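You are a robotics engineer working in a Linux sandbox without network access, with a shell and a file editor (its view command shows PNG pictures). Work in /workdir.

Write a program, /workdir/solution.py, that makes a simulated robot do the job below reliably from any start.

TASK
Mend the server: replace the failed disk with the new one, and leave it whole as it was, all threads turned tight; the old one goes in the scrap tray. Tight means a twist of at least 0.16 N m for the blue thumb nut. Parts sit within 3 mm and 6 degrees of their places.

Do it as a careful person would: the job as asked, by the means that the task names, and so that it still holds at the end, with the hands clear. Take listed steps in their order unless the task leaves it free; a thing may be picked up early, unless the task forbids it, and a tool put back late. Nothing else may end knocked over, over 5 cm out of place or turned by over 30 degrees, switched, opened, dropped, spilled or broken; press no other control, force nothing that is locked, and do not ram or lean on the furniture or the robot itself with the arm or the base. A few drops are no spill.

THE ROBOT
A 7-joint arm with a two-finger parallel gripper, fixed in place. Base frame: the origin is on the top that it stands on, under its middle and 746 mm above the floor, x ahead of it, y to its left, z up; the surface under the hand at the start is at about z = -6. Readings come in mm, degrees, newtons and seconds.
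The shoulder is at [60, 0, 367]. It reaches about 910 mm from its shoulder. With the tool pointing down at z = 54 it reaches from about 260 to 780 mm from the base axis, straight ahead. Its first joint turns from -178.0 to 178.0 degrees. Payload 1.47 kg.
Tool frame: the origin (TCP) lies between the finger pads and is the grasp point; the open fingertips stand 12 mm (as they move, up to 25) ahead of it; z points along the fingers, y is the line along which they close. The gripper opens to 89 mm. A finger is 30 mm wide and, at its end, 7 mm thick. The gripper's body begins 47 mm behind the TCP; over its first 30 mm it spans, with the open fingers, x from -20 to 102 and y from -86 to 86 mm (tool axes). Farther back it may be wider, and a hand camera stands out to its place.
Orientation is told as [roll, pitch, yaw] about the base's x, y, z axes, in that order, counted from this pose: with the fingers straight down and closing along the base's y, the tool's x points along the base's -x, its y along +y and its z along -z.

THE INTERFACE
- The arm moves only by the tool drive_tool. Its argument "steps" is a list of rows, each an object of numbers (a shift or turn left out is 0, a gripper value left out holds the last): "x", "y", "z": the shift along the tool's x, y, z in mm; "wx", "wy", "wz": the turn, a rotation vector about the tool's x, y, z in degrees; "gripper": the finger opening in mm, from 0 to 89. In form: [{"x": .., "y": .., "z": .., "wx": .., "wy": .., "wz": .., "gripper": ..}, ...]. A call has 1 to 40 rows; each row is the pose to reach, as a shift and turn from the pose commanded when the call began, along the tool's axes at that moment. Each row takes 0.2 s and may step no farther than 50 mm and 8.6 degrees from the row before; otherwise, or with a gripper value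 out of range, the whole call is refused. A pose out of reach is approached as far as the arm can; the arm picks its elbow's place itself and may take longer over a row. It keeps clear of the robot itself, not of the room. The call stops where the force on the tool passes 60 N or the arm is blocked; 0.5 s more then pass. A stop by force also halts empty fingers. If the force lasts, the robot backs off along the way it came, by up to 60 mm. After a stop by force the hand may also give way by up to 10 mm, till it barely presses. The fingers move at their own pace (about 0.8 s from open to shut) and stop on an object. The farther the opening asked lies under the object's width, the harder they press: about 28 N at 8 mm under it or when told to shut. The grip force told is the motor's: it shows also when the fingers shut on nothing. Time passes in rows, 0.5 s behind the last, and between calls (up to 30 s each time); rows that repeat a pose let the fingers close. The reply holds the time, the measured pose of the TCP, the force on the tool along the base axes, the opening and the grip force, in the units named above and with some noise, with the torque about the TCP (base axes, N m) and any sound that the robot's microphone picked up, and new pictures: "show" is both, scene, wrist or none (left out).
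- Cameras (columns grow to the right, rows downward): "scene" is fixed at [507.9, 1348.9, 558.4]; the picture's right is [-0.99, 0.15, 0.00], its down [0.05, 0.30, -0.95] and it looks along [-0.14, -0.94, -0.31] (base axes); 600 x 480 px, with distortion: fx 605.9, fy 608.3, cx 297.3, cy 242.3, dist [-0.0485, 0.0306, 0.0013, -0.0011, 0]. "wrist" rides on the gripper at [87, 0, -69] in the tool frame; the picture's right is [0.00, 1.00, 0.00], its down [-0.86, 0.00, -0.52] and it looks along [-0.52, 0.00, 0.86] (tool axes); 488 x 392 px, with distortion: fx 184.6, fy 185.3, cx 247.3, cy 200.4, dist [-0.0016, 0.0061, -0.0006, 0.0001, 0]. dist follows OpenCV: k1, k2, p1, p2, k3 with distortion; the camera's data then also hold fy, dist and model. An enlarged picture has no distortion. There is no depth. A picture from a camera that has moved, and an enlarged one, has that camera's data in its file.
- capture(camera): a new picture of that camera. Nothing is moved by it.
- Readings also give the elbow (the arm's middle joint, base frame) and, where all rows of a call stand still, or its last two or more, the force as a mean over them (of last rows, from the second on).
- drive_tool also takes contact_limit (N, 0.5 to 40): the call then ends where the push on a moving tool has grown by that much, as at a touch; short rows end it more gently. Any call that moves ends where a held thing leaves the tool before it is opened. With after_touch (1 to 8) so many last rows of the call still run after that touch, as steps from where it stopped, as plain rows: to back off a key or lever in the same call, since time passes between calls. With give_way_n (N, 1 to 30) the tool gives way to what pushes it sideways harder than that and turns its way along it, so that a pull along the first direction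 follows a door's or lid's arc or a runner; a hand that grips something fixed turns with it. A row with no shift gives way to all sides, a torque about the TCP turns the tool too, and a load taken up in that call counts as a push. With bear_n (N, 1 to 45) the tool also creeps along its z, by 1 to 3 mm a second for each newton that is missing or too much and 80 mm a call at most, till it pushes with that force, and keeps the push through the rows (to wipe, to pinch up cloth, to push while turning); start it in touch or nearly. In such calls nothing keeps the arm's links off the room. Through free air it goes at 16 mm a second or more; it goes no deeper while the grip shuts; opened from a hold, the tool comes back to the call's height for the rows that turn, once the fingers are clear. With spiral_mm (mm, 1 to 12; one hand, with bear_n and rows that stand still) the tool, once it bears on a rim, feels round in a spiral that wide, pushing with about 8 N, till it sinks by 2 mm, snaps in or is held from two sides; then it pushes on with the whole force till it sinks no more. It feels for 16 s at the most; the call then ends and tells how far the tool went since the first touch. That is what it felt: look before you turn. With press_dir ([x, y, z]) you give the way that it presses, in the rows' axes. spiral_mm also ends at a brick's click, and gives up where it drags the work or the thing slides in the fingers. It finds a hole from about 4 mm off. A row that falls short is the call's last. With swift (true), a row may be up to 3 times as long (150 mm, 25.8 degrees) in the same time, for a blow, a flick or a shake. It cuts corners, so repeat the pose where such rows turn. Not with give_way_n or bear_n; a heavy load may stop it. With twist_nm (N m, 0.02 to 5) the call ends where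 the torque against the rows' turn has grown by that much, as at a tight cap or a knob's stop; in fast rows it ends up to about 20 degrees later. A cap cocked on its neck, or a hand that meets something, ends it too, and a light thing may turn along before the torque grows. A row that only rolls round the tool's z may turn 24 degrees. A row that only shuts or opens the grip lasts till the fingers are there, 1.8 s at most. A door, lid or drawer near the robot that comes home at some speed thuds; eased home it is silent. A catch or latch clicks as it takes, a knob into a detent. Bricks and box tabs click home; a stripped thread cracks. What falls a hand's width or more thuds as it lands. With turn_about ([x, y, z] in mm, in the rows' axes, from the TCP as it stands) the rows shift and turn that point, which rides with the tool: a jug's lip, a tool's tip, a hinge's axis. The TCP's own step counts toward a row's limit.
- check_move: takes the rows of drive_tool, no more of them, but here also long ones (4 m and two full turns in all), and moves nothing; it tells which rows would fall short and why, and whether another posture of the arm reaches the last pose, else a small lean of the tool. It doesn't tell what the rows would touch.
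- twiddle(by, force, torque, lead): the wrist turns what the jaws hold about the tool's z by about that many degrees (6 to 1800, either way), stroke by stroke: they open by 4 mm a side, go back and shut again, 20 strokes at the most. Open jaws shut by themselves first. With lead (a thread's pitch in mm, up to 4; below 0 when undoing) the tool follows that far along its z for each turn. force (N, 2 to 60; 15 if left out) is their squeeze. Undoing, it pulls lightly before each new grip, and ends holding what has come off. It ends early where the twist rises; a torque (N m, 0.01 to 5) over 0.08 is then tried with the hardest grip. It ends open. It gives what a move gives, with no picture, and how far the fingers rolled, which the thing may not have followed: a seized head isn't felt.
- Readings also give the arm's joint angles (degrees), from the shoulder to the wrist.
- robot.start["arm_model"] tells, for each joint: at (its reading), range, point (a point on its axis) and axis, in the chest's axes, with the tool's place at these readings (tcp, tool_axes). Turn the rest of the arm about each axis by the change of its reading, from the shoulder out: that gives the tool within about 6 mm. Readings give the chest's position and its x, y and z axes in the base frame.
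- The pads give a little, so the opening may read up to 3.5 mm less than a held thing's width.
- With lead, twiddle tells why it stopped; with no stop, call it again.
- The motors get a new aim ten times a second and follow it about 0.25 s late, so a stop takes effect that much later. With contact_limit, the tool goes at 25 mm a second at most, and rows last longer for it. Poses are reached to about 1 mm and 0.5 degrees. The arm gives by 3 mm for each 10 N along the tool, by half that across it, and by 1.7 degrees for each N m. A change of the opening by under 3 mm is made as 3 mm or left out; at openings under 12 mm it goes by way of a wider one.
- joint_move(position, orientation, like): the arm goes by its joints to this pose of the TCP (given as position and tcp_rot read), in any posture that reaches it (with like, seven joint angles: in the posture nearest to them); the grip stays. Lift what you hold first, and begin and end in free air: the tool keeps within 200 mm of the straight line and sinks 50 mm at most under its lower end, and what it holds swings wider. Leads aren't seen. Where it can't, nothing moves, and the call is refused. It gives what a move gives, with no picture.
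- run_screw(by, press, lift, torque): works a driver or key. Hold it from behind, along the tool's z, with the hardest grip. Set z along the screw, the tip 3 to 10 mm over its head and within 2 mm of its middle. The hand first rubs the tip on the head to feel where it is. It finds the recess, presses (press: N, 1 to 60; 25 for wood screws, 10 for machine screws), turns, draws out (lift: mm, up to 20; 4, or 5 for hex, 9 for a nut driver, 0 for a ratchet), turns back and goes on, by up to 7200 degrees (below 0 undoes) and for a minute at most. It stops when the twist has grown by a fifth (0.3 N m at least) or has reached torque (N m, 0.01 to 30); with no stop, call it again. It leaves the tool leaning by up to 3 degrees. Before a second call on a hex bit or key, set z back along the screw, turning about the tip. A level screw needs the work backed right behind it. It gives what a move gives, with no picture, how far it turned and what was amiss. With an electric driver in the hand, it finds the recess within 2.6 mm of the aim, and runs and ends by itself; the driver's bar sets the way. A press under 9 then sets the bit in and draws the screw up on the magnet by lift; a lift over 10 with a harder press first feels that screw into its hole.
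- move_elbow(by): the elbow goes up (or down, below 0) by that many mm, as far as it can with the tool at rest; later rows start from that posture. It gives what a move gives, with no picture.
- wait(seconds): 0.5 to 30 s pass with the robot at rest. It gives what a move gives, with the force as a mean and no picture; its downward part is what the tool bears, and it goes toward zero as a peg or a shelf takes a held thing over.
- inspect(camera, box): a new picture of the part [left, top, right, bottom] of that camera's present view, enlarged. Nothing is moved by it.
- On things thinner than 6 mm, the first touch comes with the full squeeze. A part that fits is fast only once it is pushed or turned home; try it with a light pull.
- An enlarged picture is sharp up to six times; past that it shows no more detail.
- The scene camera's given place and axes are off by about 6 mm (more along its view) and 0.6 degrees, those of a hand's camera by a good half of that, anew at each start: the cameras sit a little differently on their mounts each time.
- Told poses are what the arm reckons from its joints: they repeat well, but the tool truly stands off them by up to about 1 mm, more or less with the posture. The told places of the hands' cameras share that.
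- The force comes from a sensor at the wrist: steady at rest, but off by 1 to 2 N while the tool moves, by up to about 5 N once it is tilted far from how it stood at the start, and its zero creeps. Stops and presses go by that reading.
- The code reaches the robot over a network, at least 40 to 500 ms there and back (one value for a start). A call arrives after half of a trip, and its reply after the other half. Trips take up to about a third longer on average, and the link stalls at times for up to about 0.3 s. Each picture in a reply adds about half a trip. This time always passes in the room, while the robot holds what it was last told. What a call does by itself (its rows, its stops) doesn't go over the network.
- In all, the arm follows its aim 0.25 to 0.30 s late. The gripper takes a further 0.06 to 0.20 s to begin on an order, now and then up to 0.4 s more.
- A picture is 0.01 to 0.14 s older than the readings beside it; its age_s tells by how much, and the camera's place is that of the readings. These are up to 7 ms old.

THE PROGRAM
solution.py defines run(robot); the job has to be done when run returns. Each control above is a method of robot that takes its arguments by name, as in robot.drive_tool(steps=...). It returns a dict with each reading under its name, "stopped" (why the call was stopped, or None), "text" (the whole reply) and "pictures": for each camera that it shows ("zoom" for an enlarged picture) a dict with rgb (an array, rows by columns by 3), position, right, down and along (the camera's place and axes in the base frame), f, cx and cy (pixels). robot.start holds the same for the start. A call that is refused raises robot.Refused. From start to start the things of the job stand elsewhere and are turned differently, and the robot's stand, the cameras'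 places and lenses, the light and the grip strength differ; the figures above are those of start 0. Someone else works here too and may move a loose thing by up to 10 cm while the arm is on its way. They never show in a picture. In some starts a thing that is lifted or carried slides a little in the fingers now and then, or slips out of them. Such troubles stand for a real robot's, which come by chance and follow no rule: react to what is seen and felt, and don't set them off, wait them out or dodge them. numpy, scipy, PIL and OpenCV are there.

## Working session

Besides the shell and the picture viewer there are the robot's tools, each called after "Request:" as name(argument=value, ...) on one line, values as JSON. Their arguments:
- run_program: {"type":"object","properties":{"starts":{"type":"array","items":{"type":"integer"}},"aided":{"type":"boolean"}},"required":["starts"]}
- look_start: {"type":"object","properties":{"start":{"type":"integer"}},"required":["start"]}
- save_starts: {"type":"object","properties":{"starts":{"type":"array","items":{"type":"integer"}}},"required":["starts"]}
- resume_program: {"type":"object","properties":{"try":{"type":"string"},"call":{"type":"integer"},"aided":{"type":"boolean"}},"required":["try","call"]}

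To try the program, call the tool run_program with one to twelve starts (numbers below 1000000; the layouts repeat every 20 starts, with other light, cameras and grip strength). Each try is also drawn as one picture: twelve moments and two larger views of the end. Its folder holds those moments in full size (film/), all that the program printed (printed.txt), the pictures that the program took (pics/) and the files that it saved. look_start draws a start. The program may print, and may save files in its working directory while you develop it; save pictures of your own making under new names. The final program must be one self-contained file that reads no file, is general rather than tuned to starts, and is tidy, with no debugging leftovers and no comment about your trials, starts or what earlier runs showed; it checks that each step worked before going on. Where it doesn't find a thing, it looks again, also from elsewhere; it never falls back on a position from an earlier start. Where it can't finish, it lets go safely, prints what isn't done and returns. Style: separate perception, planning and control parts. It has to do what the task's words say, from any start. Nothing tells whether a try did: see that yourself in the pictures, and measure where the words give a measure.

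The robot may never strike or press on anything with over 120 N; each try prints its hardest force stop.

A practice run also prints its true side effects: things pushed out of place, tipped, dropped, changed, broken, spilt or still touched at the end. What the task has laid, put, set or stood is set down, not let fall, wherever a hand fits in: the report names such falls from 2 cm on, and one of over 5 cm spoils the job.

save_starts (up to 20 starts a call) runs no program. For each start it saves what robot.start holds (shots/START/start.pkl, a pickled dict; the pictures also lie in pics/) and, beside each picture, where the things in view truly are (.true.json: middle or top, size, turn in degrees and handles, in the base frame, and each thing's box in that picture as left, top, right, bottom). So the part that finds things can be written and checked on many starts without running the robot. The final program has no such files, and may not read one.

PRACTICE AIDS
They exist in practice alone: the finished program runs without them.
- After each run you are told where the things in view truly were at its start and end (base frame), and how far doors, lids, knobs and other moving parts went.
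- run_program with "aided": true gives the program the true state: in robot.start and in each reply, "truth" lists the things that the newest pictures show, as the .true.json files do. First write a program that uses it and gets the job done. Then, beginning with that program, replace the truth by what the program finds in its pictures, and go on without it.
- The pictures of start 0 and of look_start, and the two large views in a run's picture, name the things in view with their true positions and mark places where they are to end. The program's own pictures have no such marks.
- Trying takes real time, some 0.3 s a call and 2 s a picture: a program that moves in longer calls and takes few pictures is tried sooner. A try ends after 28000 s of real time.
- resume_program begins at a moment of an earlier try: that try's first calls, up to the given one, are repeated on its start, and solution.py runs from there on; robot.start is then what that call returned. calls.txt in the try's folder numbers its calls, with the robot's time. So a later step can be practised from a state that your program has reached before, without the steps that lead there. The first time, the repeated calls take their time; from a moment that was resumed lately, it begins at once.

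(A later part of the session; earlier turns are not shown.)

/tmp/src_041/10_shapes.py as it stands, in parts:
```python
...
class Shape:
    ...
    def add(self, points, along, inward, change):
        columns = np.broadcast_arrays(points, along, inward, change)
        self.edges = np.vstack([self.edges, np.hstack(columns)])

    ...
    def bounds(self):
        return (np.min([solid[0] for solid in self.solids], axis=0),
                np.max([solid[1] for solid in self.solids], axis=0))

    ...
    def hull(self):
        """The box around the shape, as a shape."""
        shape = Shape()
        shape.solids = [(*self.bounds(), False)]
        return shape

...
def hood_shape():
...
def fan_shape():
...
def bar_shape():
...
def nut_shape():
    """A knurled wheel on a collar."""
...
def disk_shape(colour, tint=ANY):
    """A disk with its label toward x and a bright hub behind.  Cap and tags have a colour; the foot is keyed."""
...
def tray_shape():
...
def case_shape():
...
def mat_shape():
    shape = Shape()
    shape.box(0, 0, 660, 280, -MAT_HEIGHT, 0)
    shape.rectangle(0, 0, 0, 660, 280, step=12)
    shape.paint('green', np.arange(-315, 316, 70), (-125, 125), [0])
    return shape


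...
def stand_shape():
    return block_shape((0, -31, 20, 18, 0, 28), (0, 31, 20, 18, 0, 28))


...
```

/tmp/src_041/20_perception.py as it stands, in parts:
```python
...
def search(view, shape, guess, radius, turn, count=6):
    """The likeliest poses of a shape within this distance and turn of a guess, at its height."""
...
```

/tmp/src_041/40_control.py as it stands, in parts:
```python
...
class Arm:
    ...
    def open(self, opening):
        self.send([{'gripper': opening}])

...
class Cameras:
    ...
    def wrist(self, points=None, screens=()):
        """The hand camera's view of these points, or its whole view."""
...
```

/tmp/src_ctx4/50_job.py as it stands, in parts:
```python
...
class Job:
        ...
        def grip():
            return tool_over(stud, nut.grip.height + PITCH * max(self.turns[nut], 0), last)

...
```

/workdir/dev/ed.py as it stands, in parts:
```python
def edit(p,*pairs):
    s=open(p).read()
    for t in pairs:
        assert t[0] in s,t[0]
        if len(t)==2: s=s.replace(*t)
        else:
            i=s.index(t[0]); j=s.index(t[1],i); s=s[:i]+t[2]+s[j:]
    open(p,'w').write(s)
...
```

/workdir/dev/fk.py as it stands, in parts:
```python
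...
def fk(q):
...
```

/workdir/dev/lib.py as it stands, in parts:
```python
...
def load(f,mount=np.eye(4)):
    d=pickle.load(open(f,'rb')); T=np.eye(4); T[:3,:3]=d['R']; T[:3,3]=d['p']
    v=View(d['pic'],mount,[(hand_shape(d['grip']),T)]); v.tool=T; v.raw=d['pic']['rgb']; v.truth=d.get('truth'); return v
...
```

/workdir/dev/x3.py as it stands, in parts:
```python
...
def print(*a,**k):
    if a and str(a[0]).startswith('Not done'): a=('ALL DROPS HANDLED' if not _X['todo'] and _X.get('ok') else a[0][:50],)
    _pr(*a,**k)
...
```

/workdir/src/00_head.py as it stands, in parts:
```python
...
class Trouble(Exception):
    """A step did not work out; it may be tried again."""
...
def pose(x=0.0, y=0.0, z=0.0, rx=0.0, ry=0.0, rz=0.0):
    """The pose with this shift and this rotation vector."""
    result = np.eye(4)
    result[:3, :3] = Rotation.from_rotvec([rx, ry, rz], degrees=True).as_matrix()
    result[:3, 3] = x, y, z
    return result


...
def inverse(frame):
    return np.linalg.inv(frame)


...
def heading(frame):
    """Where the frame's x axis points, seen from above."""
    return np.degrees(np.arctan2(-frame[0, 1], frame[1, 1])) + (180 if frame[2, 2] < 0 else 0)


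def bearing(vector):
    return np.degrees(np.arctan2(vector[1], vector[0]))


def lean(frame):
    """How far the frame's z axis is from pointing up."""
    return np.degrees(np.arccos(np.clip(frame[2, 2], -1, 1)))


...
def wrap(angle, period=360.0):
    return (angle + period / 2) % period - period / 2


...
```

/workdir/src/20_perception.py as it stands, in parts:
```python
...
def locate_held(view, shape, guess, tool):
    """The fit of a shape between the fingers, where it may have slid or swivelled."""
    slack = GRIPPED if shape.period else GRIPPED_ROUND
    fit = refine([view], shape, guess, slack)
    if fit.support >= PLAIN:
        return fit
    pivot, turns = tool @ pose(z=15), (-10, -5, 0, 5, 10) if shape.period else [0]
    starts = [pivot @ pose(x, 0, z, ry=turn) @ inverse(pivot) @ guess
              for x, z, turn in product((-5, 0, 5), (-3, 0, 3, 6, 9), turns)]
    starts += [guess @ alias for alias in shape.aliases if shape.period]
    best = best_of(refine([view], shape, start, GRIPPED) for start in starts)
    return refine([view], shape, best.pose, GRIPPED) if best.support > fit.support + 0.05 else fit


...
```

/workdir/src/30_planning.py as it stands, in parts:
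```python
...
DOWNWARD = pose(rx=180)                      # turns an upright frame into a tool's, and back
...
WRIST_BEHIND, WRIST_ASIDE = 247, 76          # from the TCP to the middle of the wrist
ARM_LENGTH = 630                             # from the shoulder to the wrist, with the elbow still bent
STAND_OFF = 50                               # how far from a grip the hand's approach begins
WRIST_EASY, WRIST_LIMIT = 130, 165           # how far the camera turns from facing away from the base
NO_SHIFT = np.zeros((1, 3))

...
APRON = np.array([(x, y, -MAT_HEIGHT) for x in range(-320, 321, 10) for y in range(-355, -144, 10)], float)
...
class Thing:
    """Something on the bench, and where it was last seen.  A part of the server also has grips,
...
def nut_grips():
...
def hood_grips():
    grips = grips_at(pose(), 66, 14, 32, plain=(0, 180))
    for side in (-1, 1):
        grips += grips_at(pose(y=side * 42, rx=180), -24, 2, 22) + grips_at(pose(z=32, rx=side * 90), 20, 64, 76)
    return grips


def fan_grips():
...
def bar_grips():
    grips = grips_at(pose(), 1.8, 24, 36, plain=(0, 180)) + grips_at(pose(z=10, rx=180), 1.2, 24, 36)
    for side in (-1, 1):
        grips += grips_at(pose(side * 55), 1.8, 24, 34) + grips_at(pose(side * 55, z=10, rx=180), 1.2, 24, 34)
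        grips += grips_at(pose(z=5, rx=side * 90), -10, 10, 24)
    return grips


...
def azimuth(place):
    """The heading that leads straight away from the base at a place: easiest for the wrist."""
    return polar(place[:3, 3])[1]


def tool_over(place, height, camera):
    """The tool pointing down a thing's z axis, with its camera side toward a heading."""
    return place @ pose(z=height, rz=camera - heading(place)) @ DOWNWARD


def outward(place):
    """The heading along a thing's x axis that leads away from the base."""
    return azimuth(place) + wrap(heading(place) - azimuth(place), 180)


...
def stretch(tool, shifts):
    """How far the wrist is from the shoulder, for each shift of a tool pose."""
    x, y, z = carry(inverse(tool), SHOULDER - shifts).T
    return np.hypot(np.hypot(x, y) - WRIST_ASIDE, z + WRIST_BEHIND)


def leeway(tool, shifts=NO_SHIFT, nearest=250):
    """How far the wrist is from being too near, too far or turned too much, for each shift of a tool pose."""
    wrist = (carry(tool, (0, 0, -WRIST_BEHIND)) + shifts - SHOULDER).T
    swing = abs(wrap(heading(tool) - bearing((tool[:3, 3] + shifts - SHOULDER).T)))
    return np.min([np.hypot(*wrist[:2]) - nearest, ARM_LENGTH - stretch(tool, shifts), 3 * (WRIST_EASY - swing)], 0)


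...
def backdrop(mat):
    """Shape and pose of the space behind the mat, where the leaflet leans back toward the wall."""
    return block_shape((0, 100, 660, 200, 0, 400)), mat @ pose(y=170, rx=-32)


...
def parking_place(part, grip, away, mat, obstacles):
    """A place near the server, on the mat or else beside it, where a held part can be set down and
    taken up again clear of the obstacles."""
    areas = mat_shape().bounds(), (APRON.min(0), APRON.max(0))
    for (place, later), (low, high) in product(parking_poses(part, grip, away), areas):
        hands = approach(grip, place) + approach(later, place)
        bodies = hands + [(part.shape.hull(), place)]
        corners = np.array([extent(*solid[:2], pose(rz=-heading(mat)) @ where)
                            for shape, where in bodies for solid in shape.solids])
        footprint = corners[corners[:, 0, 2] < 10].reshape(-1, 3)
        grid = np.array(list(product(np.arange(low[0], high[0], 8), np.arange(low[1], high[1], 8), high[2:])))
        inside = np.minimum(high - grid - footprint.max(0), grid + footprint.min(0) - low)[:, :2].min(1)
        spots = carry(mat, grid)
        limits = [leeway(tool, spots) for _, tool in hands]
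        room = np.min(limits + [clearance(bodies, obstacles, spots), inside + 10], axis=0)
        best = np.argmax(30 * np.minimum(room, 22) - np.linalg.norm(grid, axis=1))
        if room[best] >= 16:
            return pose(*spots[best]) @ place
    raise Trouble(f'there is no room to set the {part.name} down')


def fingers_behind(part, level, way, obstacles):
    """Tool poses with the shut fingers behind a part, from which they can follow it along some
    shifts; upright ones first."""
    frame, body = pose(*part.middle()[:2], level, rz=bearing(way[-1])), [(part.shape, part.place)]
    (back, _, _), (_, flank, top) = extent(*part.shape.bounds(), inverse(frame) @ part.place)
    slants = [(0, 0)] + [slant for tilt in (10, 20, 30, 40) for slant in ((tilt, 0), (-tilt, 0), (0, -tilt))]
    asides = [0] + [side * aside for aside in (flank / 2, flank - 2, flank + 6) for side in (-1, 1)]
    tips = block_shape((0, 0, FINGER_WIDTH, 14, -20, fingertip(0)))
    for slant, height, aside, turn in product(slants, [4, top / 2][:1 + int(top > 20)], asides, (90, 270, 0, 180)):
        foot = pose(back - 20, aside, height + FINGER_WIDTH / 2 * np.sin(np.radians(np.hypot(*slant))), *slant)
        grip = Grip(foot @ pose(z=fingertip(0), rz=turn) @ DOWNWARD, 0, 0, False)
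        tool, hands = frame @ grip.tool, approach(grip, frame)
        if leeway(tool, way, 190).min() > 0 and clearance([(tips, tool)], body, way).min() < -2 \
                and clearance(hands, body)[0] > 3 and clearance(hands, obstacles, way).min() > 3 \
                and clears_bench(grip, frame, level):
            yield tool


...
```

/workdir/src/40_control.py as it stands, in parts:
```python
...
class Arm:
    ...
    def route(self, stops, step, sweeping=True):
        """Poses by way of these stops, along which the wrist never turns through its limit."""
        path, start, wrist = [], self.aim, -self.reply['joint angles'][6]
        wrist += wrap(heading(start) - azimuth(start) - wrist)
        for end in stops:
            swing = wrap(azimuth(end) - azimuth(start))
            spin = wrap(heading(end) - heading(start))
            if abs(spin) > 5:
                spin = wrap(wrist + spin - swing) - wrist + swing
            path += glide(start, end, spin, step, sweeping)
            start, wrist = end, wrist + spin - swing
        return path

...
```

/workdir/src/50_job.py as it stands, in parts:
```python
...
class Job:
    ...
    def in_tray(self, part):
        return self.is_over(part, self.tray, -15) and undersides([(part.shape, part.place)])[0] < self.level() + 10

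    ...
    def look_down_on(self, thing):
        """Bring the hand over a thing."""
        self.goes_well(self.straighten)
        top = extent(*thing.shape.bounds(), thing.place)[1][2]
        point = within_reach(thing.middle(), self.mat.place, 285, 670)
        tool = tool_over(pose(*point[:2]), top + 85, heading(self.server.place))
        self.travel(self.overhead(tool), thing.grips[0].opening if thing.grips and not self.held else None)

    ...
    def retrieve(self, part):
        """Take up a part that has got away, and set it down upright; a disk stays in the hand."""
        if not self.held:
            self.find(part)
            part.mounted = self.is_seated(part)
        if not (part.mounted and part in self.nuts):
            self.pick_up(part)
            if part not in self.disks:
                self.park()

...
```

```bash
cd /workdir; cat dev/x7.py; cat dev/build.sh; cat dev/lg.sh; cat dev/f.sh; ls; ls -d */ | head; ls runs 2>/dev/null | tail -30
```

```text
# ---- experiment: disks let fall over the cluttered zone
_X=dict(rng=None,n={})
_pick=Job.pick_up
def _pick2(j,p):
    _pick(j,p)
    if _X['rng'] is None: _X['rng']=np.random.default_rng(int(abs(j.robot.start['pictures']['scene']['position'][0])*10))
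    u=_X['rng'].uniform
    if p not in j.disks or _X.get('in') or _X['n'].get(p,0)>=(3 if p is j.new else 1): return
    _X['n'][p]=_X['n'].get(p,0)+1
    s=(inverse(j.server.place)@j.stand.place)[:2,3]
    if p is j.old: x,y=s*u(0,1.7); rz=u(0,1)*90*np.sign(u(-1,1))
    else:
        k=u(0,1); x,y=s*(u(.75,1.25) if k<.65 else u(-.3,.7))+(0,u(-35,35)); rz=u(-50,50)
    j.travel(j.overhead(j.tool_for(j.server.place@pose(x,y,rz=rz-heading(j.grip.tool)))))
    w=j.arm.opening; j.arm.open(w+16); j.arm.open(max(w-12,0)); _X['forced']=True
    raise Trouble('FORCED '+p.name)
Job.pick_up=_pick2
_steps=Job.steps
Job.steps=lambda j:_steps(j)[:10]
def _attempt(self,step,*a):
    self.in_work=None; left=3
    while left:
        self.goes_well(self.straighten); _X['forced']=False
        if self.goes_well(step,*a): return True
        left=3 if _X['forced'] else left-1
        _X['in']=True
        if not any(self.goes_well(self.recover) for _ in range(2)): self.notice_loss()
        _X['in']=False
    return False
Job.attempt=_attempt
#!/bin/bash
# build.sh [final] ; extra dev files may follow "dev"
cd /workdir
if [ "$1" = final ]; then cat src/*.py > solution.py; else cat src/*.py dev/debug.py "${@:2}" > solution.py; fi
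python3 -c "import solution" && wc -l solution.py
#!/bin/bash
# lg.sh run_start from to [all]: condensed log
f=/workdir/runs/$1/log.txt
if [ -n "$4" ]; then sed -n "$2,$3p" $f; else awk -v a=$2 -v b=$3 'NR>=a&&NR<=b{print NR, $0}' $f | grep -E "locate|GRIP|SPOT|STOP|WIGGLE|!!|short|thud" | awk '/!!/{if(p)next;p=1;print;next}{p=0;print}'; fi | sed -E "s/ +/ /g; s/\[ /[/g; s/locate_//; s/ d \[.*\]//; s/([0-9])\.[0-9]?( |\]|,)/\1\2/g; s/'//g; s/contact_limit/cl/; s/ Tz \S+//" | cut -c1-190
#!/bin/bash
# f.sh RUN LINES : compact moves with joints
sed -n "$2p" /workdir/runs/$1/log.txt | grep -v " > \|check every" | uniq -f3 | sed 's/{[^}]*}//g; s/F \[.*\] Tz [^ ]*//; s/\.[0-9]*//g; s/ d \[.*//; s/  */ /g' | cut -c1-130; echo
__pycache__
dev
pics
runs
shots
solution.py
src
start0
survey.py
__pycache__/
dev/
pics/
runs/
shots/
src/
start0/
040_start79
040_start80
040_start81
040_start82
040_start83
040_start84
041_start78
041_start83
041_start84
041_start85
041_start86
041_start87
041_start88
041_start89
041_start90
041_start91
041_start92
041_start93
042_start0
042_start1
042_start10
042_start12
042_start2
042_start3
042_start4
042_start5
042_start6
042_start7
042_start8
042_start9
```

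```bash
cd /workdir; grep -n "SPOT\|near the robot" runs/042_start0/log.txt | head -20 | cut -c1-200; n=$(grep -n "near the robot" runs/042_start0/log.txt | head -1 | cut -d: -f1); dev/f.sh 042_start0 $((n-30)),$((n+25))
```

```text
71:  144.4   SPOT first thumb nut [170.5  -6.1   0.2  -0.    0. ]
127:  241.9   SPOT second thumb nut [170.7 -70.1   0.3  -0.    0. ]
167:  287.1   SPOT hood [178.9  74.2   0.2  -0.    0.1]
205:  326.6   SPOT fan deck [  0.8 192.9  -5.6  -0.    0.1]
244:  369.1   SPOT clamp bar [-141.4 -110.1    1.2    0.     0.1]
416:  901.0   SPOT failed disk [-173.4  273.    -1.6    0.    90.1]
427:  924.1     send 6 {'z': -25.0} {'contact_limit': 8} -> [-160.   273.    17.3    0.2  165.5] F [0.3, 0.2, -0.5] Tz -0.01 g 79.5 j -67 -32 165 160 8 -21 39 STOP 2: the arm was blocked (arm near the
428:  924.1  !! let_go Trouble("stopped in row 2: the arm was blocked (arm near the robot's body)")
429:  924.1  !! park Trouble("stopped in row 2: the arm was blocked (arm near the robot's body)")
430:  924.1  !! pick_up Trouble("stopped in row 2: the arm was blocked (arm near the robot's body)")
431:  924.1  !! retrieve Trouble("stopped in row 2: the arm was blocked (arm near the robot's body)")
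432:  924.1  !! recover Trouble("stopped in row 2: the arm was blocked (arm near the robot's body)")
466:  963.7   SPOT failed disk [  96.5  193.    -5.3 -180.     0.1]
598: 1196.5   SPOT failed disk [ 96.5 193.   -5.3   0.    0.1]
732: 1409.9   SPOT new disk [-173.4  272.9   -1.6 -180.    90.1]
742: 1431.3     send 5 {'z': -25.0} {'contact_limit': 8} -> [-160.8  272.9   18.4   -1.1  165.4] F [0.6, 0.3, -0.5] Tz -0.01 g 78.7 j -68 -31 168 159 16 -20 34 STOP 2: the arm was blocked (arm near th
743: 1431.3  !! let_go Trouble("stopped in row 2: the arm was blocked (arm near the robot's body)")
744: 1431.3  !! park Trouble("stopped in row 2: the arm was blocked (arm near the robot's body)")
745: 1431.3  !! pick_up Trouble("stopped in row 2: the arm was blocked (arm near the robot's body)")
746: 1431.3  !! retrieve Trouble("stopped in row 2: the arm was blocked (arm near the robot's body)")
 880 GRIP failed disk w70 OTHER at [19 -0 14] z [-0 0 0] x [0 0 0] [-134 -41 104 51 98]
 883 send 2 -> [-103 2 223 -0 179] g 79 j 30 -15 9 152 4 43 -18 
 886 send 11 -> [-113 -42 222 52 163] g 79 j 32 -4 -6 138 10 59 -85 
 889 send 11 -> [-114 -42 168 52 163] g 79 j 32 3 -5 141 13 50 -88 
 889 locate_among v100 failed disk sup 0 at [-133 -41 104 52 98]
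 891 send 5 -> [-117 -37 144 52 163] g 79 j 32 6 -4 143 14 45 -89 
 892 send 1 -> [-116 -36 144 52 164] g 79 j 32 6 -4 143 14 45 -88 
 893 send 1 -> [-117 -36 144 52 164 ] g 79 j 32 6 -4 143 13 45 -88 
 893 locate_among v101 failed disk sup 0 at [-133 -41 105 52 98]
 897 send 9 -> [-120 -30 120 52 163] g 79 j 32 9 -3 144 15 41 -89 
 898 send 1 -> [-120 -30 120 52 164] g 70 j 32 9 -3 145 15 40 -89 
 899 send 4 -> [-120 -30 130 51 164] g 70 j 32 7 -4 145 14 42 -88 
 901 send 2 -> [-120 -30 141 52 164] g 70 j 32 5 -4 144 14 44 -87 
 901 locate_held v102 failed disk sup 0 at [-133 -40 125 51 98]
 901 SPOT failed disk [-173 273 -1 0 90]
 904 send 5 -> [-120 -29 232 52 164] g 70 j 32 -8 -4 140 10 60 -83 
 908 send 13 -> [-158 273 232 0 165] g 70 j 50 -36 47 162 28 36 17 
 909 send 4 -> [-158 273 215 0 165] g 70 j 48 -32 50 163 28 31 18 
 916 send 31 -> [-159 273 61 0 165] g 70 j -54 -21 150 164 1 -12 44 
 916 locate_held v103 failed disk sup 0 at [-173 272 43 0 90]
 919 send 9 -> [-159 273 21 0 165] g 70 j -67 -31 165 160 9 -20 38 
 921 send 11 -> [-159 273 16 0 165] g 70 j -67 -32 165 160 8 -21 38 STOP 6: touch 
 923 send 1 -> [-159 273 16 0 165] g 79 j -67 -32 165 160 8 -21 38 
 924 send 6 -> [-160 273 17 0 165] g 79 j -67 -32 165 160 8 -21 39 STOP 2: the arm was blocked (arm near the robot's body) 
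 924 !! let_go Trouble("stopped in row 2: the arm was blocked (arm near the robot's body)")
 925 send 20 -> [-159 273 109 0 165] g 79 j -12 -12 113 165 22 0 26 
 930 send 17 -> [ -0 -0 284 -11 179] g 79 j 16 -2 26 127 1 55 -1 
 931 send 1 -> [ -0 -0 282 -11 179] g 79 j 16 -2 26 127 1 55 -1 
 933 send 6 -> [-174 -24 214 0 179] g 79 j 17 -28 14 162 10 44 -31 
 933 locate_among v104 scrap tray sup 0 at [-254 10 0 -0 0 ]
 933 locate_among v105 failed disk sup 0 at [-225 -38 28 -89 71]
 933 locate_among v106 failed disk sup 0 at [-174 273 -4 0 90]
 939 send 10 -> [-121 274 214 0 179] g 79 j 35 -14 50 147 16 43 18 
 939 locate_among v107 failed disk sup 0 at [-175 272 -4 0 90]
 939 GRIP failed disk w70 OTHER at [20 0 66] z [-0 0 -0 ] x [-0 0 0] [-175 272 -4 0 90]
 942 send 1 -> [-120 274 218 0 179] g 79 j 35 -15 49 147 16 44 18 
 944 send 6 -> [-83 273 217 0 149] g 79 j 34 23 46 114 -3 77 28 
 951 send 32 -> [-84 273 59 0 149] g 79 j 41 44 36 115 -16 58 33 
```

```bash
cd /workdir; cat dev/fk.py | head -40; cat dev/ed.py
```

```text
import pickle,numpy as np
from scipy.spatial.transform import Rotation as R
np.set_printoptions(suppress=True,precision=1,linewidth=200)
M=pickle.load(open('/workdir/shots/0/start.pkl','rb'))['arm_model']
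def fk(q):
    T=np.eye(4); pts=[]
    for j,a in zip([dict(point=p,axis=x,at=t) for p,x,t in zip(M['point'],M['axis'],M['at'])],q):
        p=np.array(j['point'],float); ax=np.array(j['axis'],float)
        pts.append((T@np.r_[p,1])[:3])
        S=np.eye(4); S[:3,:3]=R.from_rotvec(ax/np.linalg.norm(ax)*np.radians(a-j['at'])).as_matrix(); S[:3,3]=p-S[:3,:3]@p; T=T@S
    tool=np.eye(4); tool[:3,:3]=np.array(M['tool_axes']).T; tool[:3,3]=M['tcp']
    t=T@tool; t[2,3]+=366.8
    return t,np.array(pts)+(0,0,366.8)
if __name__=='__main__':

    for q in ([0,0,0,110,0,70,0],[0,0,0,180,0,0,0],[10,16,44,174,-132,59,175],[17,35,27,164,-145,69,176],[49,-115,-59,181,-67,85,10],[-87,-56,18,180,35,41,-44],[83,-61,-4,161,18,100,47]):
        t,p=fk(q); print(q,'tcp',t[:3,3],'z',t[:3,2].round(2),'elbow',p[3],'wrist',p[5],np.linalg.norm(p[5]-p[1]).round())
def edit(p,*pairs):
    s=open(p).read()
    for t in pairs:
        assert t[0] in s,t[0]
        if len(t)==2: s=s.replace(*t)
        else:
            i=s.index(t[0]); j=s.index(t[1],i); s=s[:i]+t[2]+s[j:]
    open(p,'w').write(s)
H,S,P,L,C,J=['/workdir/src/'+n+'.py' for n in ('00_head','10_shapes','20_perception','30_planning','40_control','50_job')]
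```

```bash
cd /workdir; cat > /tmp/t.py <<'E'
import sys; sys.path.insert(0,'/workdir/dev'); sys.path.insert(0,'/workdir')
from fk import *
import re,glob
src=''.join(open(f).read() for f in sorted(glob.glob('/workdir/src/*.py')))
G={}; exec(src,G)
for q in ([50,-36,47,162,28,36,17],[-67,-32,165,160,8,-21,38],[17,-28,14,162,10,44,-31],[30,-15,9,152,4,43,-18],[32,9,-3,145,15,40,-89],[0,0,0,110,0,70,0]):
    t,p=fk(q); print(q,t[:3,3],np.linalg.norm(p[5]-p[1]).round(),G['stretch'](t,G['NO_SHIFT']),G['leeway'](t))
# distribution of max j4 and |j3| in normal runs
for run in ('040','041','037','035'):
  out=[]
  for f in sorted(glob.glob(f'/workdir/runs/{run}_*/log.txt')):
    J=np.array([[int(x) for x in m] for m in re.findall(r' j (-?\d+) (-?\d+) (-?\d+) (-?\d+) (-?\d+) (-?\d+) (-?\d+)',open(f).read())])
    if len(J): out.append((int(J[:,3].max()),int(abs(J[:,2]).max())))
  print(run,out)
E
python3 /tmp/t.py
```

```text
[50, -36, 47, 162, 28, 36, 17] [ 75.5 330.1 231.6] 232.0 [226.1] [32.3]
[-67, -32, 165, 160, 8, -21, 38] [ 72.7 329.4  16.1] 243.0 [241.7] [31.5]
[17, -28, 14, 162, 10, 44, -31] [313.5 147.  220.3] 232.0 [231.4] [35.6]
[30, -15, 9, 152, 4, 43, -18] [324.9 214.5 218. ] 283.0 [282.9] [91.3]
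[32, 9, -3, 145, 15, 40, -89] [341.  183.3 117.7] 318.0 [315.9] [139.8]
[0, 0, 0, 110, 0, 70, 0] [536.8  -0.1 368.8] 472.0 [471.7] [158.3]
040 [(152, 123), (170, 155), (168, 51), (169, 48), (163, 94), (160, 34), (167, 76), (173, 74), (160, 85), (164, 43), (167, 43), (177, 145)]
041 [(167, 89), (167, 46), (170, 106), (168, 79), (171, 44), (166, 75), (169, 144), (163, 44), (163, 84), (164, 44), (170, 38), (152, 66)]
037 [(160, 101), (164, 96), (167, 44), (170, 145), (158, 52), (170, 46), (167, 92), (168, 66), (162, 60), (163, 92), (164, 77), (168, 57)]
035 [(167, 131), (164, 67), (168, 97), (170, 146), (167, 79), (165, 153), (168, 39), (169, 37), (176, 110), (167, 89), (167, 83), (174, 98)]
```

```bash
cd /workdir; cat > /tmp/t.py <<'E'
import re,glob,collections,numpy as np
for run in ('041','040','037','035'):
  for f in sorted(glob.glob(f'/workdir/runs/{run}_*/log.txt')):
    ctx='';seen=set();res=[]
    for l in open(f):
        m=re.search(r' > (\w+)(.*)',l)
        if m and m.group(1) not in('travel','sight','goes_well','check_hold','lift','let_go'): ctx=m.group(1)+m.group(2)[:16]
        if 'SPOT' in l: ctx='SPOT'+l.split('SPOT')[1][:9]
        m=re.search(r' j (-?\d+) (-?\d+) (-?\d+) (-?\d+) (-?\d+)',l)
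        if m and abs(int(m.group(3)))>100 and ctx not in seen: seen.add(ctx); res.append((ctx.strip(),m.group(3),m.group(4)))
    if res: print(f.split('/')[3],res[:3])
E
python3 /tmp/t.py | cut -c1-220; grep -c "near the robot" runs/0{34,35,37,40,41}_*/log.txt | grep -v ":0"
```

```text
041_start84 [('find new disk', '-106', '88')]
041_start88 [('SPOT first th', '110', '141')]
040_start73 [('calibrate_on', '123', '131')]
040_start74 [('SPOT first th', '137', '149')]
040_start84 [('SPOT second t', '133', '155'), ('find fan deck', '-121', '166'), ('grasp fan deck', '-131', '158')]
037_start61 [('calibrate_on', '101', '116')]
037_start64 [('SPOT second t', '136', '156')]
035_start27 [('SPOT first th', '117', '141')]
035_start44 [('SPOT second t', '135', '156')]
035_start53 [('calibrate_on', '101', '114')]
035_start57 [('find fan deck', '-110', '89')]
```

```bash
cd /workdir; dev/f.sh 042_start0 733,790 | grep -v "!! \(park\|pick_up\|retrieve\|recover\|find\|travel\|look\)" | cut -c1-150 | head -40
```

```text
 1414 send 7 -> [-104 108 217 7 164] g 70 j 54 -26 4 167 13 24 -14 
 1416 send 8 -> [-160 272 215 -0 165] g 70 j 59 -28 38 164 14 30 30 
 1423 send 31 -> [-160 273 62 -0 165] g 70 j -49 -21 141 163 -14 -11 57 
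 1423 locate_held v164 new disk sup 0 at [-174 272 43 -179 90 ]
 1427 send 9 -> [-160 273 22 -1 165] g 70 j -68 -30 168 160 16 -19 33 
 1429 send 10 -> [-159 273 16 -1 165] g 70 j -68 -32 168 159 16 -20 34 STOP 6: touch 
 1430 send 1 -> [-160 273 16 -1 165] g 78 j -68 -32 168 159 16 -20 34 
 1431 send 5 -> [-160 272 18 -1 165] g 78 j -68 -31 168 159 16 -20 34 STOP 2: the arm was blocked (arm near the robot's body) 
 1431 !! let_go Trouble("stopped in row 2: the arm was blocked (arm near the robot's body)")
 1434 send 1 -> [-160 272 18 -1 165] g 86 j -68 -31 168 159 16 -20 34 
 1436 send 7 -> [-167 274 48 -1 165] g 86 j -60 -23 162 163 19 -15 32 
 1437 send 19 -> [-168 273 83 -1 165] g 86 j -39 -15 143 165 27 -6 26 
 1440 send 6 -> [-168 274 216 -1 165] g 86 j 50 -35 50 164 29 33 20 
 1441 send 4 -> [-118 273 216 -0 179] g 79 j 34 -15 51 147 16 44 18 
 1442 send 1 -> [-118 274 213 -0 179] g 79 j 34 -14 51 147 16 43 18 
 1442 locate_among v165 new disk sup 0 at [-174 272 -2 -179 91 ]
 1446 send 14 -> [ 1 0 283 -11 179] g 79 j 15 -2 27 126 1 56 -1 
 1448 send 1 -> [ 0 0 282 -11 179] g 79 j 38 -2 4 126 0 55 0 
 1450 send 10 -> [-119 272 212 -0 179] g 79 j 61 -10 23 148 6 42 26 
 1450 locate_among v166 new disk sup 0 at [-174 272 -2 -179 91 ]
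 1450 GRIP new disk w70 OTHER at [-20 0 66] z [ 0 -0 -0 ] x [0 0 0] [-174 272 -2 -179 91 ]
 1453 send 1 -> [-119 273 217 -0 179] g 79 j 61 -10 23 147 6 43 26 
 1455 send 6 -> [-80 273 217 -0 149] g 79 j 58 19 20 113 5 78 22 
 1462 send 32 -> [-79 274 59 -0 149 ] g 79 j 60 38 17 114 0 58 23 
 1462 locate_among v167 new disk sup 0 at [-175 272 -3 -179 90]
 1464 send 6 -> [-94 272 37 -0 149] g 79 j 60 39 17 118 0 53 22 
 1465 send 1 -> [-95 273 38 -0 150] g 79 j 60 39 17 118 0 52 22 
 1466 send 1 -> [-96 272 38 0 149] g 79 j 60 39 17 118 0 52 22 
 1466 locate_among v168 new disk sup 0 at [-175 272 -3 -179 90]
 1469 send 9 -> [-109 272 17 0 149] g 79 j 60 41 17 120 -1 49 22 
 1470 send 1 -> [-108 273 18 0 149] g 70 j 60 41 17 120 0 49 22 
 1472 send 4 -> [-108 272 26 0 149] g 70 j 60 40 17 120 0 50 22 
 1474 send 8 -> [-109 272 65 0 149] g 70 j 59 34 19 122 1 54 22 
 1474 locate_held v169 new disk sup 0 at [-176 271 43 -179 90]
 1474 SPOT new disk [ 2 106 0 -90 0]
 1479 send 9 -> [-109 273 260 0 149] g 70 j 54 10 23 117 8 82 21 
 1485 send 25 -> [ 3 127 260 -89 119] g 70 j 53 25 34 113 -58 96 147 
 1486 send 1 -> [ 3 128 256 -89 120 ] g 70 j 53 25 34 113 -58 96 148 
 1492 send 29 -> [ 3 127 113 -89 120 ] g 70 j 58 44 28 110 -65 89 161 
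 1492 locate_held v170 new disk sup 0 at [ 3 106 46 -89 0]
```

```bash
cd /workdir; grep -n "STOP.*blocked\|fell short" runs/042_start0/log.txt | grep -v '!!' | cut -d: -f1 | tr '\n' ' '; echo; wc -l runs/042_start0/log.txt; n=$(grep -n "STOP.*blocked" runs/042_start0/log.txt | grep -v '!!' | sed -n 3p | cut -d: -f1); dev/f.sh 042_start0 $((n-14)),$((n+60)) | grep -v "!! " | cut -c1-150 | head -34
```

```text
427 742 913 921 924 925 929 932 933 938 941 942 948 951 952 956 959 960 965 968 969 975 978 979 983 986 987 992 995 996 1002 1005 1006 1011 
1013 runs/042_start0/log.txt
 1747 locate_held v203 new disk sup 0 at [-133 -14 63 71 99]
 1747 SPOT new disk [-173 272 -1 -180 90]
 1751 send 7 -> [-145 -53 224 -108 172] g 70 j 3 -20 29 153 4 47 82 
 1755 send 17 -> [-133 273 223 0 164] g 70 j 54 -25 39 160 11 28 28 
 1756 send 2 -> [-134 273 215 -0 164] g 70 j 53 -24 40 161 11 26 29 
 1763 send 31 -> [-134 272 61 0 164] g 70 j -55 -23 144 160 -15 -12 54 
 1763 locate_held v204 new disk sup 0 at [-173 272 42 -179 90]
 1767 send 9 -> [-135 272 21 0 164 ] g 70 j -65 -32 161 157 6 -19 39 
 1769 send 10 -> [-135 273 17 0 164] g 70 j -66 -33 162 157 6 -19 39 STOP 4: touch 
 1770 send 1 -> [-135 272 17 0 164] g 79 j -66 -33 162 157 6 -20 39 
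 1771 send 5 -> [-135 272 18 0 164] g 79 j -66 -33 161 157 6 -19 39 STOP 2: the arm was blocked (arm near the robot's body) 
 1773 send 1 -> [-135 272 18 0 164] g 87 j -66 -33 161 157 6 -19 39 
 1774 send 6 -> [-135 272 18 0 164] g 87 j -66 -33 161 157 6 -19 39 STOP 1: the arm was blocked (arm near the robot's body) 
 1775 send 20 -> [-135 272 17 0 164] g 87 j -66 -33 161 157 6 -19 39 STOP 1: the arm was blocked (arm near the robot's body) 
 1776 send 9 -> [-135 272 17 0 164] g 87 j -66 -33 161 157 6 -19 39 STOP 2: the arm was blocked (arm near the robot's body) 
 1777 send 20 -> [-135 272 17 0 164] g 87 j -66 -33 161 157 6 -19 39 STOP 1: the arm was blocked (arm near the robot's body) 
 1778 send 20 -> [-135 272 18 0 164] g 87 j -66 -33 161 157 6 -19 39 STOP 1: the arm was blocked (arm near the robot's body) 
 1779 send 9 -> [-135 272 17 0 164] g 87 j -66 -33 161 157 5 -19 39 STOP 1: the arm was blocked (arm near the robot's body) 
 1781 send 1 -> [-135 272 17 0 164] g 87 j -66 -33 161 157 5 -19 39 
 1782 send 6 -> [-135 272 17 0 164] g 87 j -66 -33 161 157 5 -19 39 STOP 1: the arm was blocked (arm near the robot's body) 
 1783 send 20 -> [-135 272 17 0 164] g 87 j -66 -33 161 157 5 -19 39 STOP 1: the arm was blocked (arm near the robot's body) 
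 1784 send 9 -> [-135 272 17 0 164] g 87 j -66 -33 161 157 5 -19 39 STOP 1: the arm was blocked (arm near the robot's body) 
 1787 send 1 -> [-135 272 17 0 164] g 87 j -66 -33 161 157 5 -19 39 
 1788 send 6 -> [-135 272 17 0 164] g 87 j -66 -33 161 157 5 -20 39 STOP 2: the arm was blocked (arm near the robot's body) 
 1788 send 20 -> [-135 272 17 0 164] g 87 j -66 -33 161 157 5 -19 39 STOP 1: the arm was blocked (arm near the robot's body) 
 1789 send 9 -> [-135 272 17 0 164] g 87 j -66 -33 161 157 5 -19 39 STOP 1: the arm was blocked (arm near the robot's body) 
 1790 send 20 -> [-136 272 17 0 164] g 87 j -66 -33 161 157 5 -20 40 STOP 1: the arm was blocked (arm near the robot's body) 
 1791 send 20 -> [-135 272 17 0 164] g 87 j -66 -33 161 157 5 -20 40 STOP 1: the arm was blocked (arm near the robot's body) 
 1792 send 9 -> [-135 272 17 0 164] g 87 j -66 -33 161 157 5 -20 40 STOP 1: the arm was blocked (arm near the robot's body) 
 1794 send 1 -> [-135 272 17 0 164] g 87 j -66 -33 161 157 5 -20 40 
 1795 send 6 -> [-135 272 17 0 164] g 87 j -66 -33 161 157 5 -19 40 STOP 1: the arm was blocked (arm near the robot's body) 
 1796 send 20 -> [-135 272 17 0 164] g 87 j -66 -33 161 157 5 -19 40 STOP 1: the arm was blocked (arm near the robot's body) 
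 1797 send 9 -> [-135 272 17 0 164] g 87 j -66 -33 161 157 5 -20 40 STOP 1: the arm was blocked (arm near the robot's body) 
```

```bash
cd /workdir; grep -n "no room" runs/042_start1/log.txt | head -3; n=$(grep -n "no room" runs/042_start1/log.txt | head -1 | cut -d: -f1); sed -n "$((n-16)),$((n))p" runs/042_start1/log.txt | grep "GRIP\|locate" | cut -c1-200; grep SPOT runs/042_start1/log.txt | cut -c1-100; ls shots | tr '\n' ' '; ls shots/1 shots/1/pics; python3 -c "
import json,glob
f=glob.glob('/workdir/shots/1/pics/*scene*.true.json')[0]
d=json.load(open(f)); 
for t in (d if isinstance(d,list) else d.get('things',d)): print(str(t)[:200])
" | head -30; ls dev
```

```text
943: 1393.6   SPOT new disk Trouble('there is no room to set the new disk down')
944: 1393.6  !! park Trouble('there is no room to set the new disk down')
945: 1393.6  !! pick_up Trouble('there is no room to set the new disk down')
 1382.1     locate_among v169 new disk sup 0.91 at [-71.3 229.   71.   89.7 134.6] d [-3.13  0.52  2.12  0.6   1.91 -0.3 ] 0.6s
 1385.9     locate_among v170 new disk sup 0.88 at [-71.4 229.   71.   89.4 134.5] d [-0.02 -0.06  0.03 -0.   -0.12  0.37] 1.0s
 1393.6     locate_held v171 new disk sup 0.85 at [-71.4 228.5 118.   89.5 134.4] d [-0.27 -0.29  0.22 -0.09 -0.29  0.06] 9.2s
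  127.4   SPOT first thumb nut [-146.2   94.     0.2    0.     0.2]
  239.5   SPOT second thumb nut [-200.9   87.2   -0.8    0.     0. ]
  281.0   SPOT hood [-218.3    7.     0.3    0.     0.2]
  318.6   SPOT fan deck [  -0.9 -193.9   -5.9   -0.     0.3]
  403.1   SPOT fan deck [  -0.9 -193.9   -5.9   -0.     0.3]
  441.0   SPOT clamp bar [165.4 108.7  -0.7   0.    0.4]
  663.5   SPOT clamp bar [ 158.4 -186.3   -6.5    0.     0.4]
  713.7   SPOT clamp bar [ 158.4 -210.3   -6.4    0.     0.4]
  813.5   SPOT failed disk [-199.6 -265.3   11.3 -179.9   90.4]
  864.4   SPOT failed disk [ 134.1 -282.2   -6.2    0.     0.4]
 1054.5   SPOT new disk [ -97.8 -257.9   -4.6    0.     0.4]
 1212.9   SPOT new disk [ -95.1 -186.7   -4.5    0.     0.4]
 1236.0   SPOT new disk [-143.1 -187.1   -4.2    0.     0.4]
 1393.6   SPOT new disk Trouble('there is no room to set the new disk down')
 1401.5   SPOT new disk Trouble('there is no room to set the new disk down')
 1411.5   SPOT new disk Trouble('there is no room to set the new disk down')
 1417.5   SPOT new disk Trouble('there is no room to set the new disk down')
 1424.8   SPOT new disk Trouble('there is no room to set the new disk down')
 1429.9   SPOT new disk Trouble('there is no room to set the new disk down')
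 1435.8   SPOT new disk Trouble('there is no room to set the new disk down')
 1443.9   SPOT new disk Trouble('there is no room to set the new disk down')
 1448.4   SPOT new disk Trouble('there is no room to set the new disk down')
 1454.1   SPOT new disk Trouble('there is no room to set the new disk down')
 1461.4   SPOT new disk Trouble('there is no room to set the new disk down')
0 1 10 11 12 13 14 15 16 17 18 19 2 3 4 5 6 7 8 9 shots/1:
pics
start.pkl

shots/1/pics:
000_scene.json
000_scene.png
000_scene.true.json
000_wrist.json
000_wrist.png
000_wrist.true.json
{'name': 'silver hood', 'centre': [400.0, -339.0, 122.0], 'size': [148.0, 86.0, 81.0], 'yaw': -77.0, 'tilt': 0, 'foot_top_z': [82.0, 163.0], 'box': [281, 209, 369, 284]}
{'name': 'new disk', 'centre': [415.0, -489.0, 52.0], 'size': [7.0, 70.0, 108.0], 'yaw': -77.0, 'tilt': 0, 'foot_top_z': [-2.0, 106.0], 'box': [338, 281, 382, 354]}
{'name': 'blue thumb nut', 'centre': [386.0, -282.0, 153.0], 'size': [25.0, 25.0, 14.0], 'yaw': -77.0, 'tilt': 0, 'foot_top_z': [146.0, 160.0], 'box': [300, 206, 315, 216]}
{'name': 'blue thumb nut', 'centre': [413.0, -395.0, 153.0], 'size': [25.0, 25.0, 14.0], 'yaw': -77.0, 'tilt': 0, 'foot_top_z': [146.0, 160.0], 'box': [333, 226, 350, 239]}
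{'name': 'scrap tray', 'top': [449.0, -589.0, 2.0], 'size': [98.0, 132.0], 'yaw': -77.0}
{'name': 'server leaflet', 'centre': [668.0, -217.0, 124.0], 'size': [420.0, 193.0, 265.0], 'yaw': -81.0, 'tilt': 0, 'foot_top_z': [-8.0, 257.0], 'box': [346, 117, 546, 320]}
{'name': 'server case', 'centre': [400.0, -339.0, 78.0], 'size': [148.0, 86.0, 160.0], 'yaw': -77.0, 'tilt': 0, 'foot_top_z': [-2.0, 158.0], 'box': [281, 250, 367, 326]}
{'name': 'small green work tray', 'centre': [409.0, -337.0, 9.0], 'size': [660.0, 280.0, 34.0], 'yaw': -77.0, 'tilt': 0, 'foot_top_z': [-8.0, 26.0], 'box': [196, 231, 527, 454]}
base.py
build.sh
cal2.pkl
cal4.pkl
cal5.pkl
cov1.py
cover.py
debug.py
dr.py
drops.py
e1.py
e10.py
e11.py
e2.py
e3.py
e4.py
e5.py
e6.py
e7.py
e8.py
e9.py
ed.py
f.sh
fk.py
gr.py
hshow.py
hunt_src.py
hunts.py
lg.sh
lib.py
mk.sh
mont.py
poses0.pkl
poses1.pkl
rect.py
rest.py
settle.py
show.py
snap.py
sum.py
t1.py
t10.py
t11.py
t12.py
t13.py
t13.sh
t14.py
t15.py
t16.py
t17.py
t18.py
t19.py
t2.py
t20.py
t21.py
t22.py
t22b.py
t23.py
t24.py
t25.py
t26.py
t27.py
t28.py
t29.py
t3.py
t30.py
t31.py
t4.py
t5.py
t6.py
t7.py
t8.py
t9.py
tight.py
wig.py
x1.py
x2.py
x3.py
x4.py
x5.py
x6.py
x7.py
```

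```bash
cd /workdir; cat dev/hunts.py; ls runs/*/hunts.pkl | cut -d/ -f2 | cut -c1-3 | uniq -c | tr '\n' ' '
```

```text
exec(open('/workdir/dev/lib.py').read())
TN={'hood':'silver hood','fan deck':'twin fan deck','clamp bar':'yellow clamp bar','failed disk':'failed disk','new disk':'new disk','first thumb nut':'blue thumb nut','second thumb nut':'blue thumb nut'}
def hunts(pat):
    out=[]
    for f in sorted(glob.glob(f'/workdir/runs/{pat}*/hunts.pkl'),key=lambda f:(f.split('/')[3][:3],int(f.split('start')[1].split('/')[0]))):
        with open(f,'rb') as o:
            while True:
                try: d=pickle.load(o)
                except EOFError: break
                d['run']=f.rsplit('/',1)[0]; d['id']=d['run'].split('/')[-1][1:3]+'.'+d['run'].split('start')[1]+'.'+str(d['views'][0]['meta']['n'])
                for v in d['views']: v['run']=d['run']
                d['t']=min((t for t in d['truth'] or [] if t.get('name')==TN.get(d['name']) and 'centre' in t),key=lambda t:np.linalg.norm(t['centre']-d['pose'][:3,3]),default=None)
                out.append(d)
    return out
def err(d,place):
    t=d['t']
    if not t: return '?'
    e=carry(place,SH[d['name']]().middle())-t['centre']; dt=lean(place)-t['tilt']
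    return 'ok' if np.linalg.norm(e)<5 and abs(dt)<5 else f"BAD{e.round()}{dt:.0f}"
if __name__=='__main__':
    for d in hunts(sys.argv[1]):
        t=d['t']; print(d['id'],d['name'][:6],'r',d['scatter'][0][2],'%.2f'%d['support'],err(d,d['pose']),t and (carry(inverse(d['server']),t['centre']).round().astype(int).tolist(),t['tilt']))
      3 025       8 026      10 027       1 028       8 029       8 031       8 032       7 033       2 034       5 035       3 037       3 040       7 041      12 042 
```

```bash
cd /workdir; cp -r src /tmp/src_042; cat > /tmp/e.py <<'E'
exec(open('/workdir/dev/ed.py').read())
edit(P,("    starts += [guess @ alias for alias in shape.aliases if shape.period]\n",
        "    starts += [guess @ alias for alias in shape.aliases if np.allclose(alias[:3, :3], np.eye(3))]\n"))
edit(L,("WRIST_EASY, WRIST_LIMIT = 130, 165           # how far the camera turns from facing away from the base\n",
        "WRIST_EASY, WRIST_LIMIT = 130, 165           # how far the camera turns from facing away from the base\n"
        "TILT_LIMIT = 80                              # how far the fingers ever turn from pointing down\n"),
  ("    return azimuth(place) + wrap(heading(place) - azimuth(place), 180)\n",
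   "    return azimuth(place) + wrap(bearing(place[:3, 0]) - azimuth(place), 180)\n"),
  ("    return np.min([np.hypot(*wrist[:2]) - nearest, ARM_LENGTH - stretch(tool, shifts), 3 * (WRIST_EASY - swing)], 0)\n",
   "    length = stretch(tool, shifts)\n"
   "    return np.min([np.hypot(*wrist[:2]) - nearest, ARM_LENGTH - length, (length - ARM_FOLDED) / 4,\n"
   "                   3 * (WRIST_EASY - swing)], axis=0)\n"),
  ("ARM_LENGTH = 630                             # from the shoulder to the wrist, with the elbow still bent\n",
   "ARM_FOLDED, ARM_LENGTH = 205, 630            # the least and the most from the shoulder to the wrist\n"),
  ("    areas = mat_shape().bounds(), (APRON.min(0), APRON.max(0))\n",
   "    areas, most, choice = (mat_shape().bounds(), (APRON.min(0), APRON.max(0))), 0, None\n"),
  ("        if room[best] >= 16:\n","\n\ndef fingers_behind",
   "        if room[best] > most:\n"
   "            most, choice = room[best], pose(*spots[best]) @ place\n"
   "        if most >= 16:\n"
   "            break\n"
   "    if most < 5:\n"
   "        raise Trouble(f'there is no room to set the {part.name} down')\n"
   "    return choice\n"),
)
edit(C,("        for end in stops:\n            swing",
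        "        for end in stops:\n"
        "            if lean(end @ DOWNWARD) > TILT_LIMIT:\n"
        "                raise Trouble('the hand would have to come from below')\n"
        "            swing"))
edit(J,("        tool = tool_over(pose(*point[:2]), top + 85, heading(self.server.place))\n",
        "        camera = outward(thing.place) if thing in self.disks else heading(self.server.place)\n"
        "        tool = tool_over(pose(*point[:2]), top + 85, camera)\n"),
  ("        if not (part.mounted and part in self.nuts):\n",
   "        if self.held or not (part.mounted if part in self.nuts else part is self.old and self.in_tray(part)):\n"),
)
E
python3 /tmp/e.py; cat > /tmp/pk.py <<'E'
import sys,glob,json,numpy as np,time
np.set_printoptions(suppress=True,precision=0,linewidth=200)
def load(d):
    G={}; exec(''.join(open(f).read() for f in sorted(glob.glob(d+'/*.py'))),G); return G
def sim(G,k):
    g=type('g',(),{n:(staticmethod(v) if callable(v) and not isinstance(v,type) else v) for n,v in G.items() if not n.startswith('__')})
    T={t['name']:t for t in json.load(open(f'/workdir/shots/{k}/pics/000_scene.true.json'))}
    for t in json.load(open(f'/workdir/shots/{k}/pics/000_wrist.true.json')): T.setdefault(t['name'],t)
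    z=T['server case']['foot_top_z'][0]
    P=lambda t:g.pose(*(t.get('centre') or t['top'])[:2],z,rz=t['yaw'])
    s=P(T['server case']); s=g.pose(*s[:3,3],rz=g.outward(s))
    mat=P(T['small green work tray']); mat=mat@g.pose(rz=180*(g.inverse(mat)[1,3]>0))
    c=P(T['server case']); tray=P(T['scrap tray']) if 'scrap tray' in T else c@g.pose(255,-10); new=P(T['new disk']) if 'new disk' in T else c@g.pose(150,-20)
    obs=[(g.case_shape().hull(),s),(g.tray_shape().hull(),tray),(g.stand_shape().hull(),new),(g.disk_shape('red').hull(),new),g.backdrop(mat)]
    out=[]
    for n,sh,gr in (('n',g.nut_shape(),g.nut_grips()),)*2+(('h',g.hood_shape(),g.hood_grips()),('f',g.fan_shape(),g.fan_grips()),('b',g.bar_shape(),g.bar_grips())):
        p=g.Thing(n,sh,gr); grip=[x for x in gr if x.plain][0]
        pl=g.parking_place(p,grip,g.heading(s),mat,obs); obs.append((sh.hull(),pl))
        out.append((*np.round((g.inverse(mat)@pl)[:2,3]).astype(int).tolist(),int(g.stretch(pl@grip.tool@g.pose(z=-50),g.NO_SHIFT)[0])))
    return out
A,B=load('/tmp/src_042'),load('/workdir/src')
from multiprocessing import Pool
def f(k): return sim(A,k),sim(B,k)
for k,(a,b) in enumerate(Pool(4).map(f,range(20))):
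    print(k,'same' if a==b else f'\n  {a}\n  {b}',min(x[2] for x in a))
E
python3 /tmp/pk.py
```

```text
multiprocessing.pool.RemoteTraceback: 
"""
Traceback (most recent call last):
  File "/tmp/pk.py", line 23, in f
    def f(k): return sim(A,k),sim(B,k)
                     ~~~^^^^^
  File "/tmp/pk.py", line 7, in sim
    T={t['name']:t for t in json.load(open(f'/workdir/shots/{k}/pics/000_scene.true.json'))}
       ~^^^^^^^^
TypeError: string indices must be integers, not 'str'
"""

The above exception was the direct cause of the following exception:

Traceback (most recent call last):
  File "/tmp/pk.py", line 24, in <module>
    for k,(a,b) in enumerate(Pool(4).map(f,range(20))):
                             ~~~~~~~~~~~^^^^^^^^^^^^^
TypeError: string indices must be integers, not 'str'
```

```bash
cd /workdir; sed -i "s/000_scene.true.json'))}/000_scene.true.json'))['things']}/; s/000_wrist.true.json')): /000_wrist.true.json'))['things']: /" /tmp/pk.py; python3 /tmp/pk.py 2>&1 | tail -50 | cut -c1-150
```

```text
multiprocessing.pool.RemoteTraceback: 
"""
Traceback (most recent call last):
  File "/tmp/pk.py", line 23, in f
    def f(k): return sim(A,k),sim(B,k)
                     ~~~^^^^^
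  File "/tmp/pk.py", line 9, in sim
    z=T['server case']['foot_top_z'][0]
      ~^^^^^^^^^^^^^^^
KeyError: 'server case'
"""

The above exception was the direct cause of the following exception:

Traceback (most recent call last):
  File "/tmp/pk.py", line 24, in <module>
    for k,(a,b) in enumerate(Pool(4).map(f,range(20))):
                             ~~~~~~~~~~~^^^^^^^^^^^^^
KeyError: 'server case'
```

```bash
cd /workdir; for r in 031 032 033 034 035 037 040 041 042; do python3 dev/hunts.py $r; done | awk '$0~/ r 20 /' | awk '{for(i=1;i<=NF;i++) if($i=="20"){s=$(i+1); v=substr($(i+2),1,3); break}; if(s<0.72) print s,v,$1,$2}' | sort -r | head -40 | tr '\n' ';'
```

```text
0.71 ok 42.1.65 failed;0.70 ok 42.6.97 new;0.70 ok 42.10.81 new;0.64 ok 42.1.141 new;0.64 ? 42.2.84 failed;0.63 ok 42.5.177 new;0.62 ok 42.5.150 new;0.61 ok 42.4.385 new;0.59 ok 42.4.355 new;0.59 ok 42.4.328 new;0.59 ok 42.4.297 new;0.59 ok 42.4.243 new;0.59 ok 42.4.161 new;0.58 ok 42.4.270 new;0.58 ok 42.4.215 new;0.58 ok 42.4.188 new;0.58 ok 42.4.136 new;0.58 ok 42.4.106 new;0.58 ? 42.0.60 failed;0.56 ? 42.0.81 failed;0.55 BAD 42.9.55 failed;0.51 BAD 42.5.289 new;0.50 BAD 42.5.405 new;0.50 BAD 42.5.384 new;0.50 BAD 42.5.283 new;0.50 BAD 42.5.262 new;0.49 BAD 42.5.359 new;0.49 BAD 42.5.311 new;0.49 BAD 42.5.234 new;0.49 BAD 42.5.213 new;0.49 BAD 42.4.200 new;0.49 BAD 42.0.125 failed;0.48 BAD 42.5.241 new;0.48 BAD 42.5.189 new;0.47 BAD 42.5.432 new;0.47 BAD 42.4.255 new;0.46 BAD 42.7.80 new;0.46 BAD 42.4.124 new;0.45 BAD 42.10.95 new;0.45 BAD 42.0.75 failed;
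```

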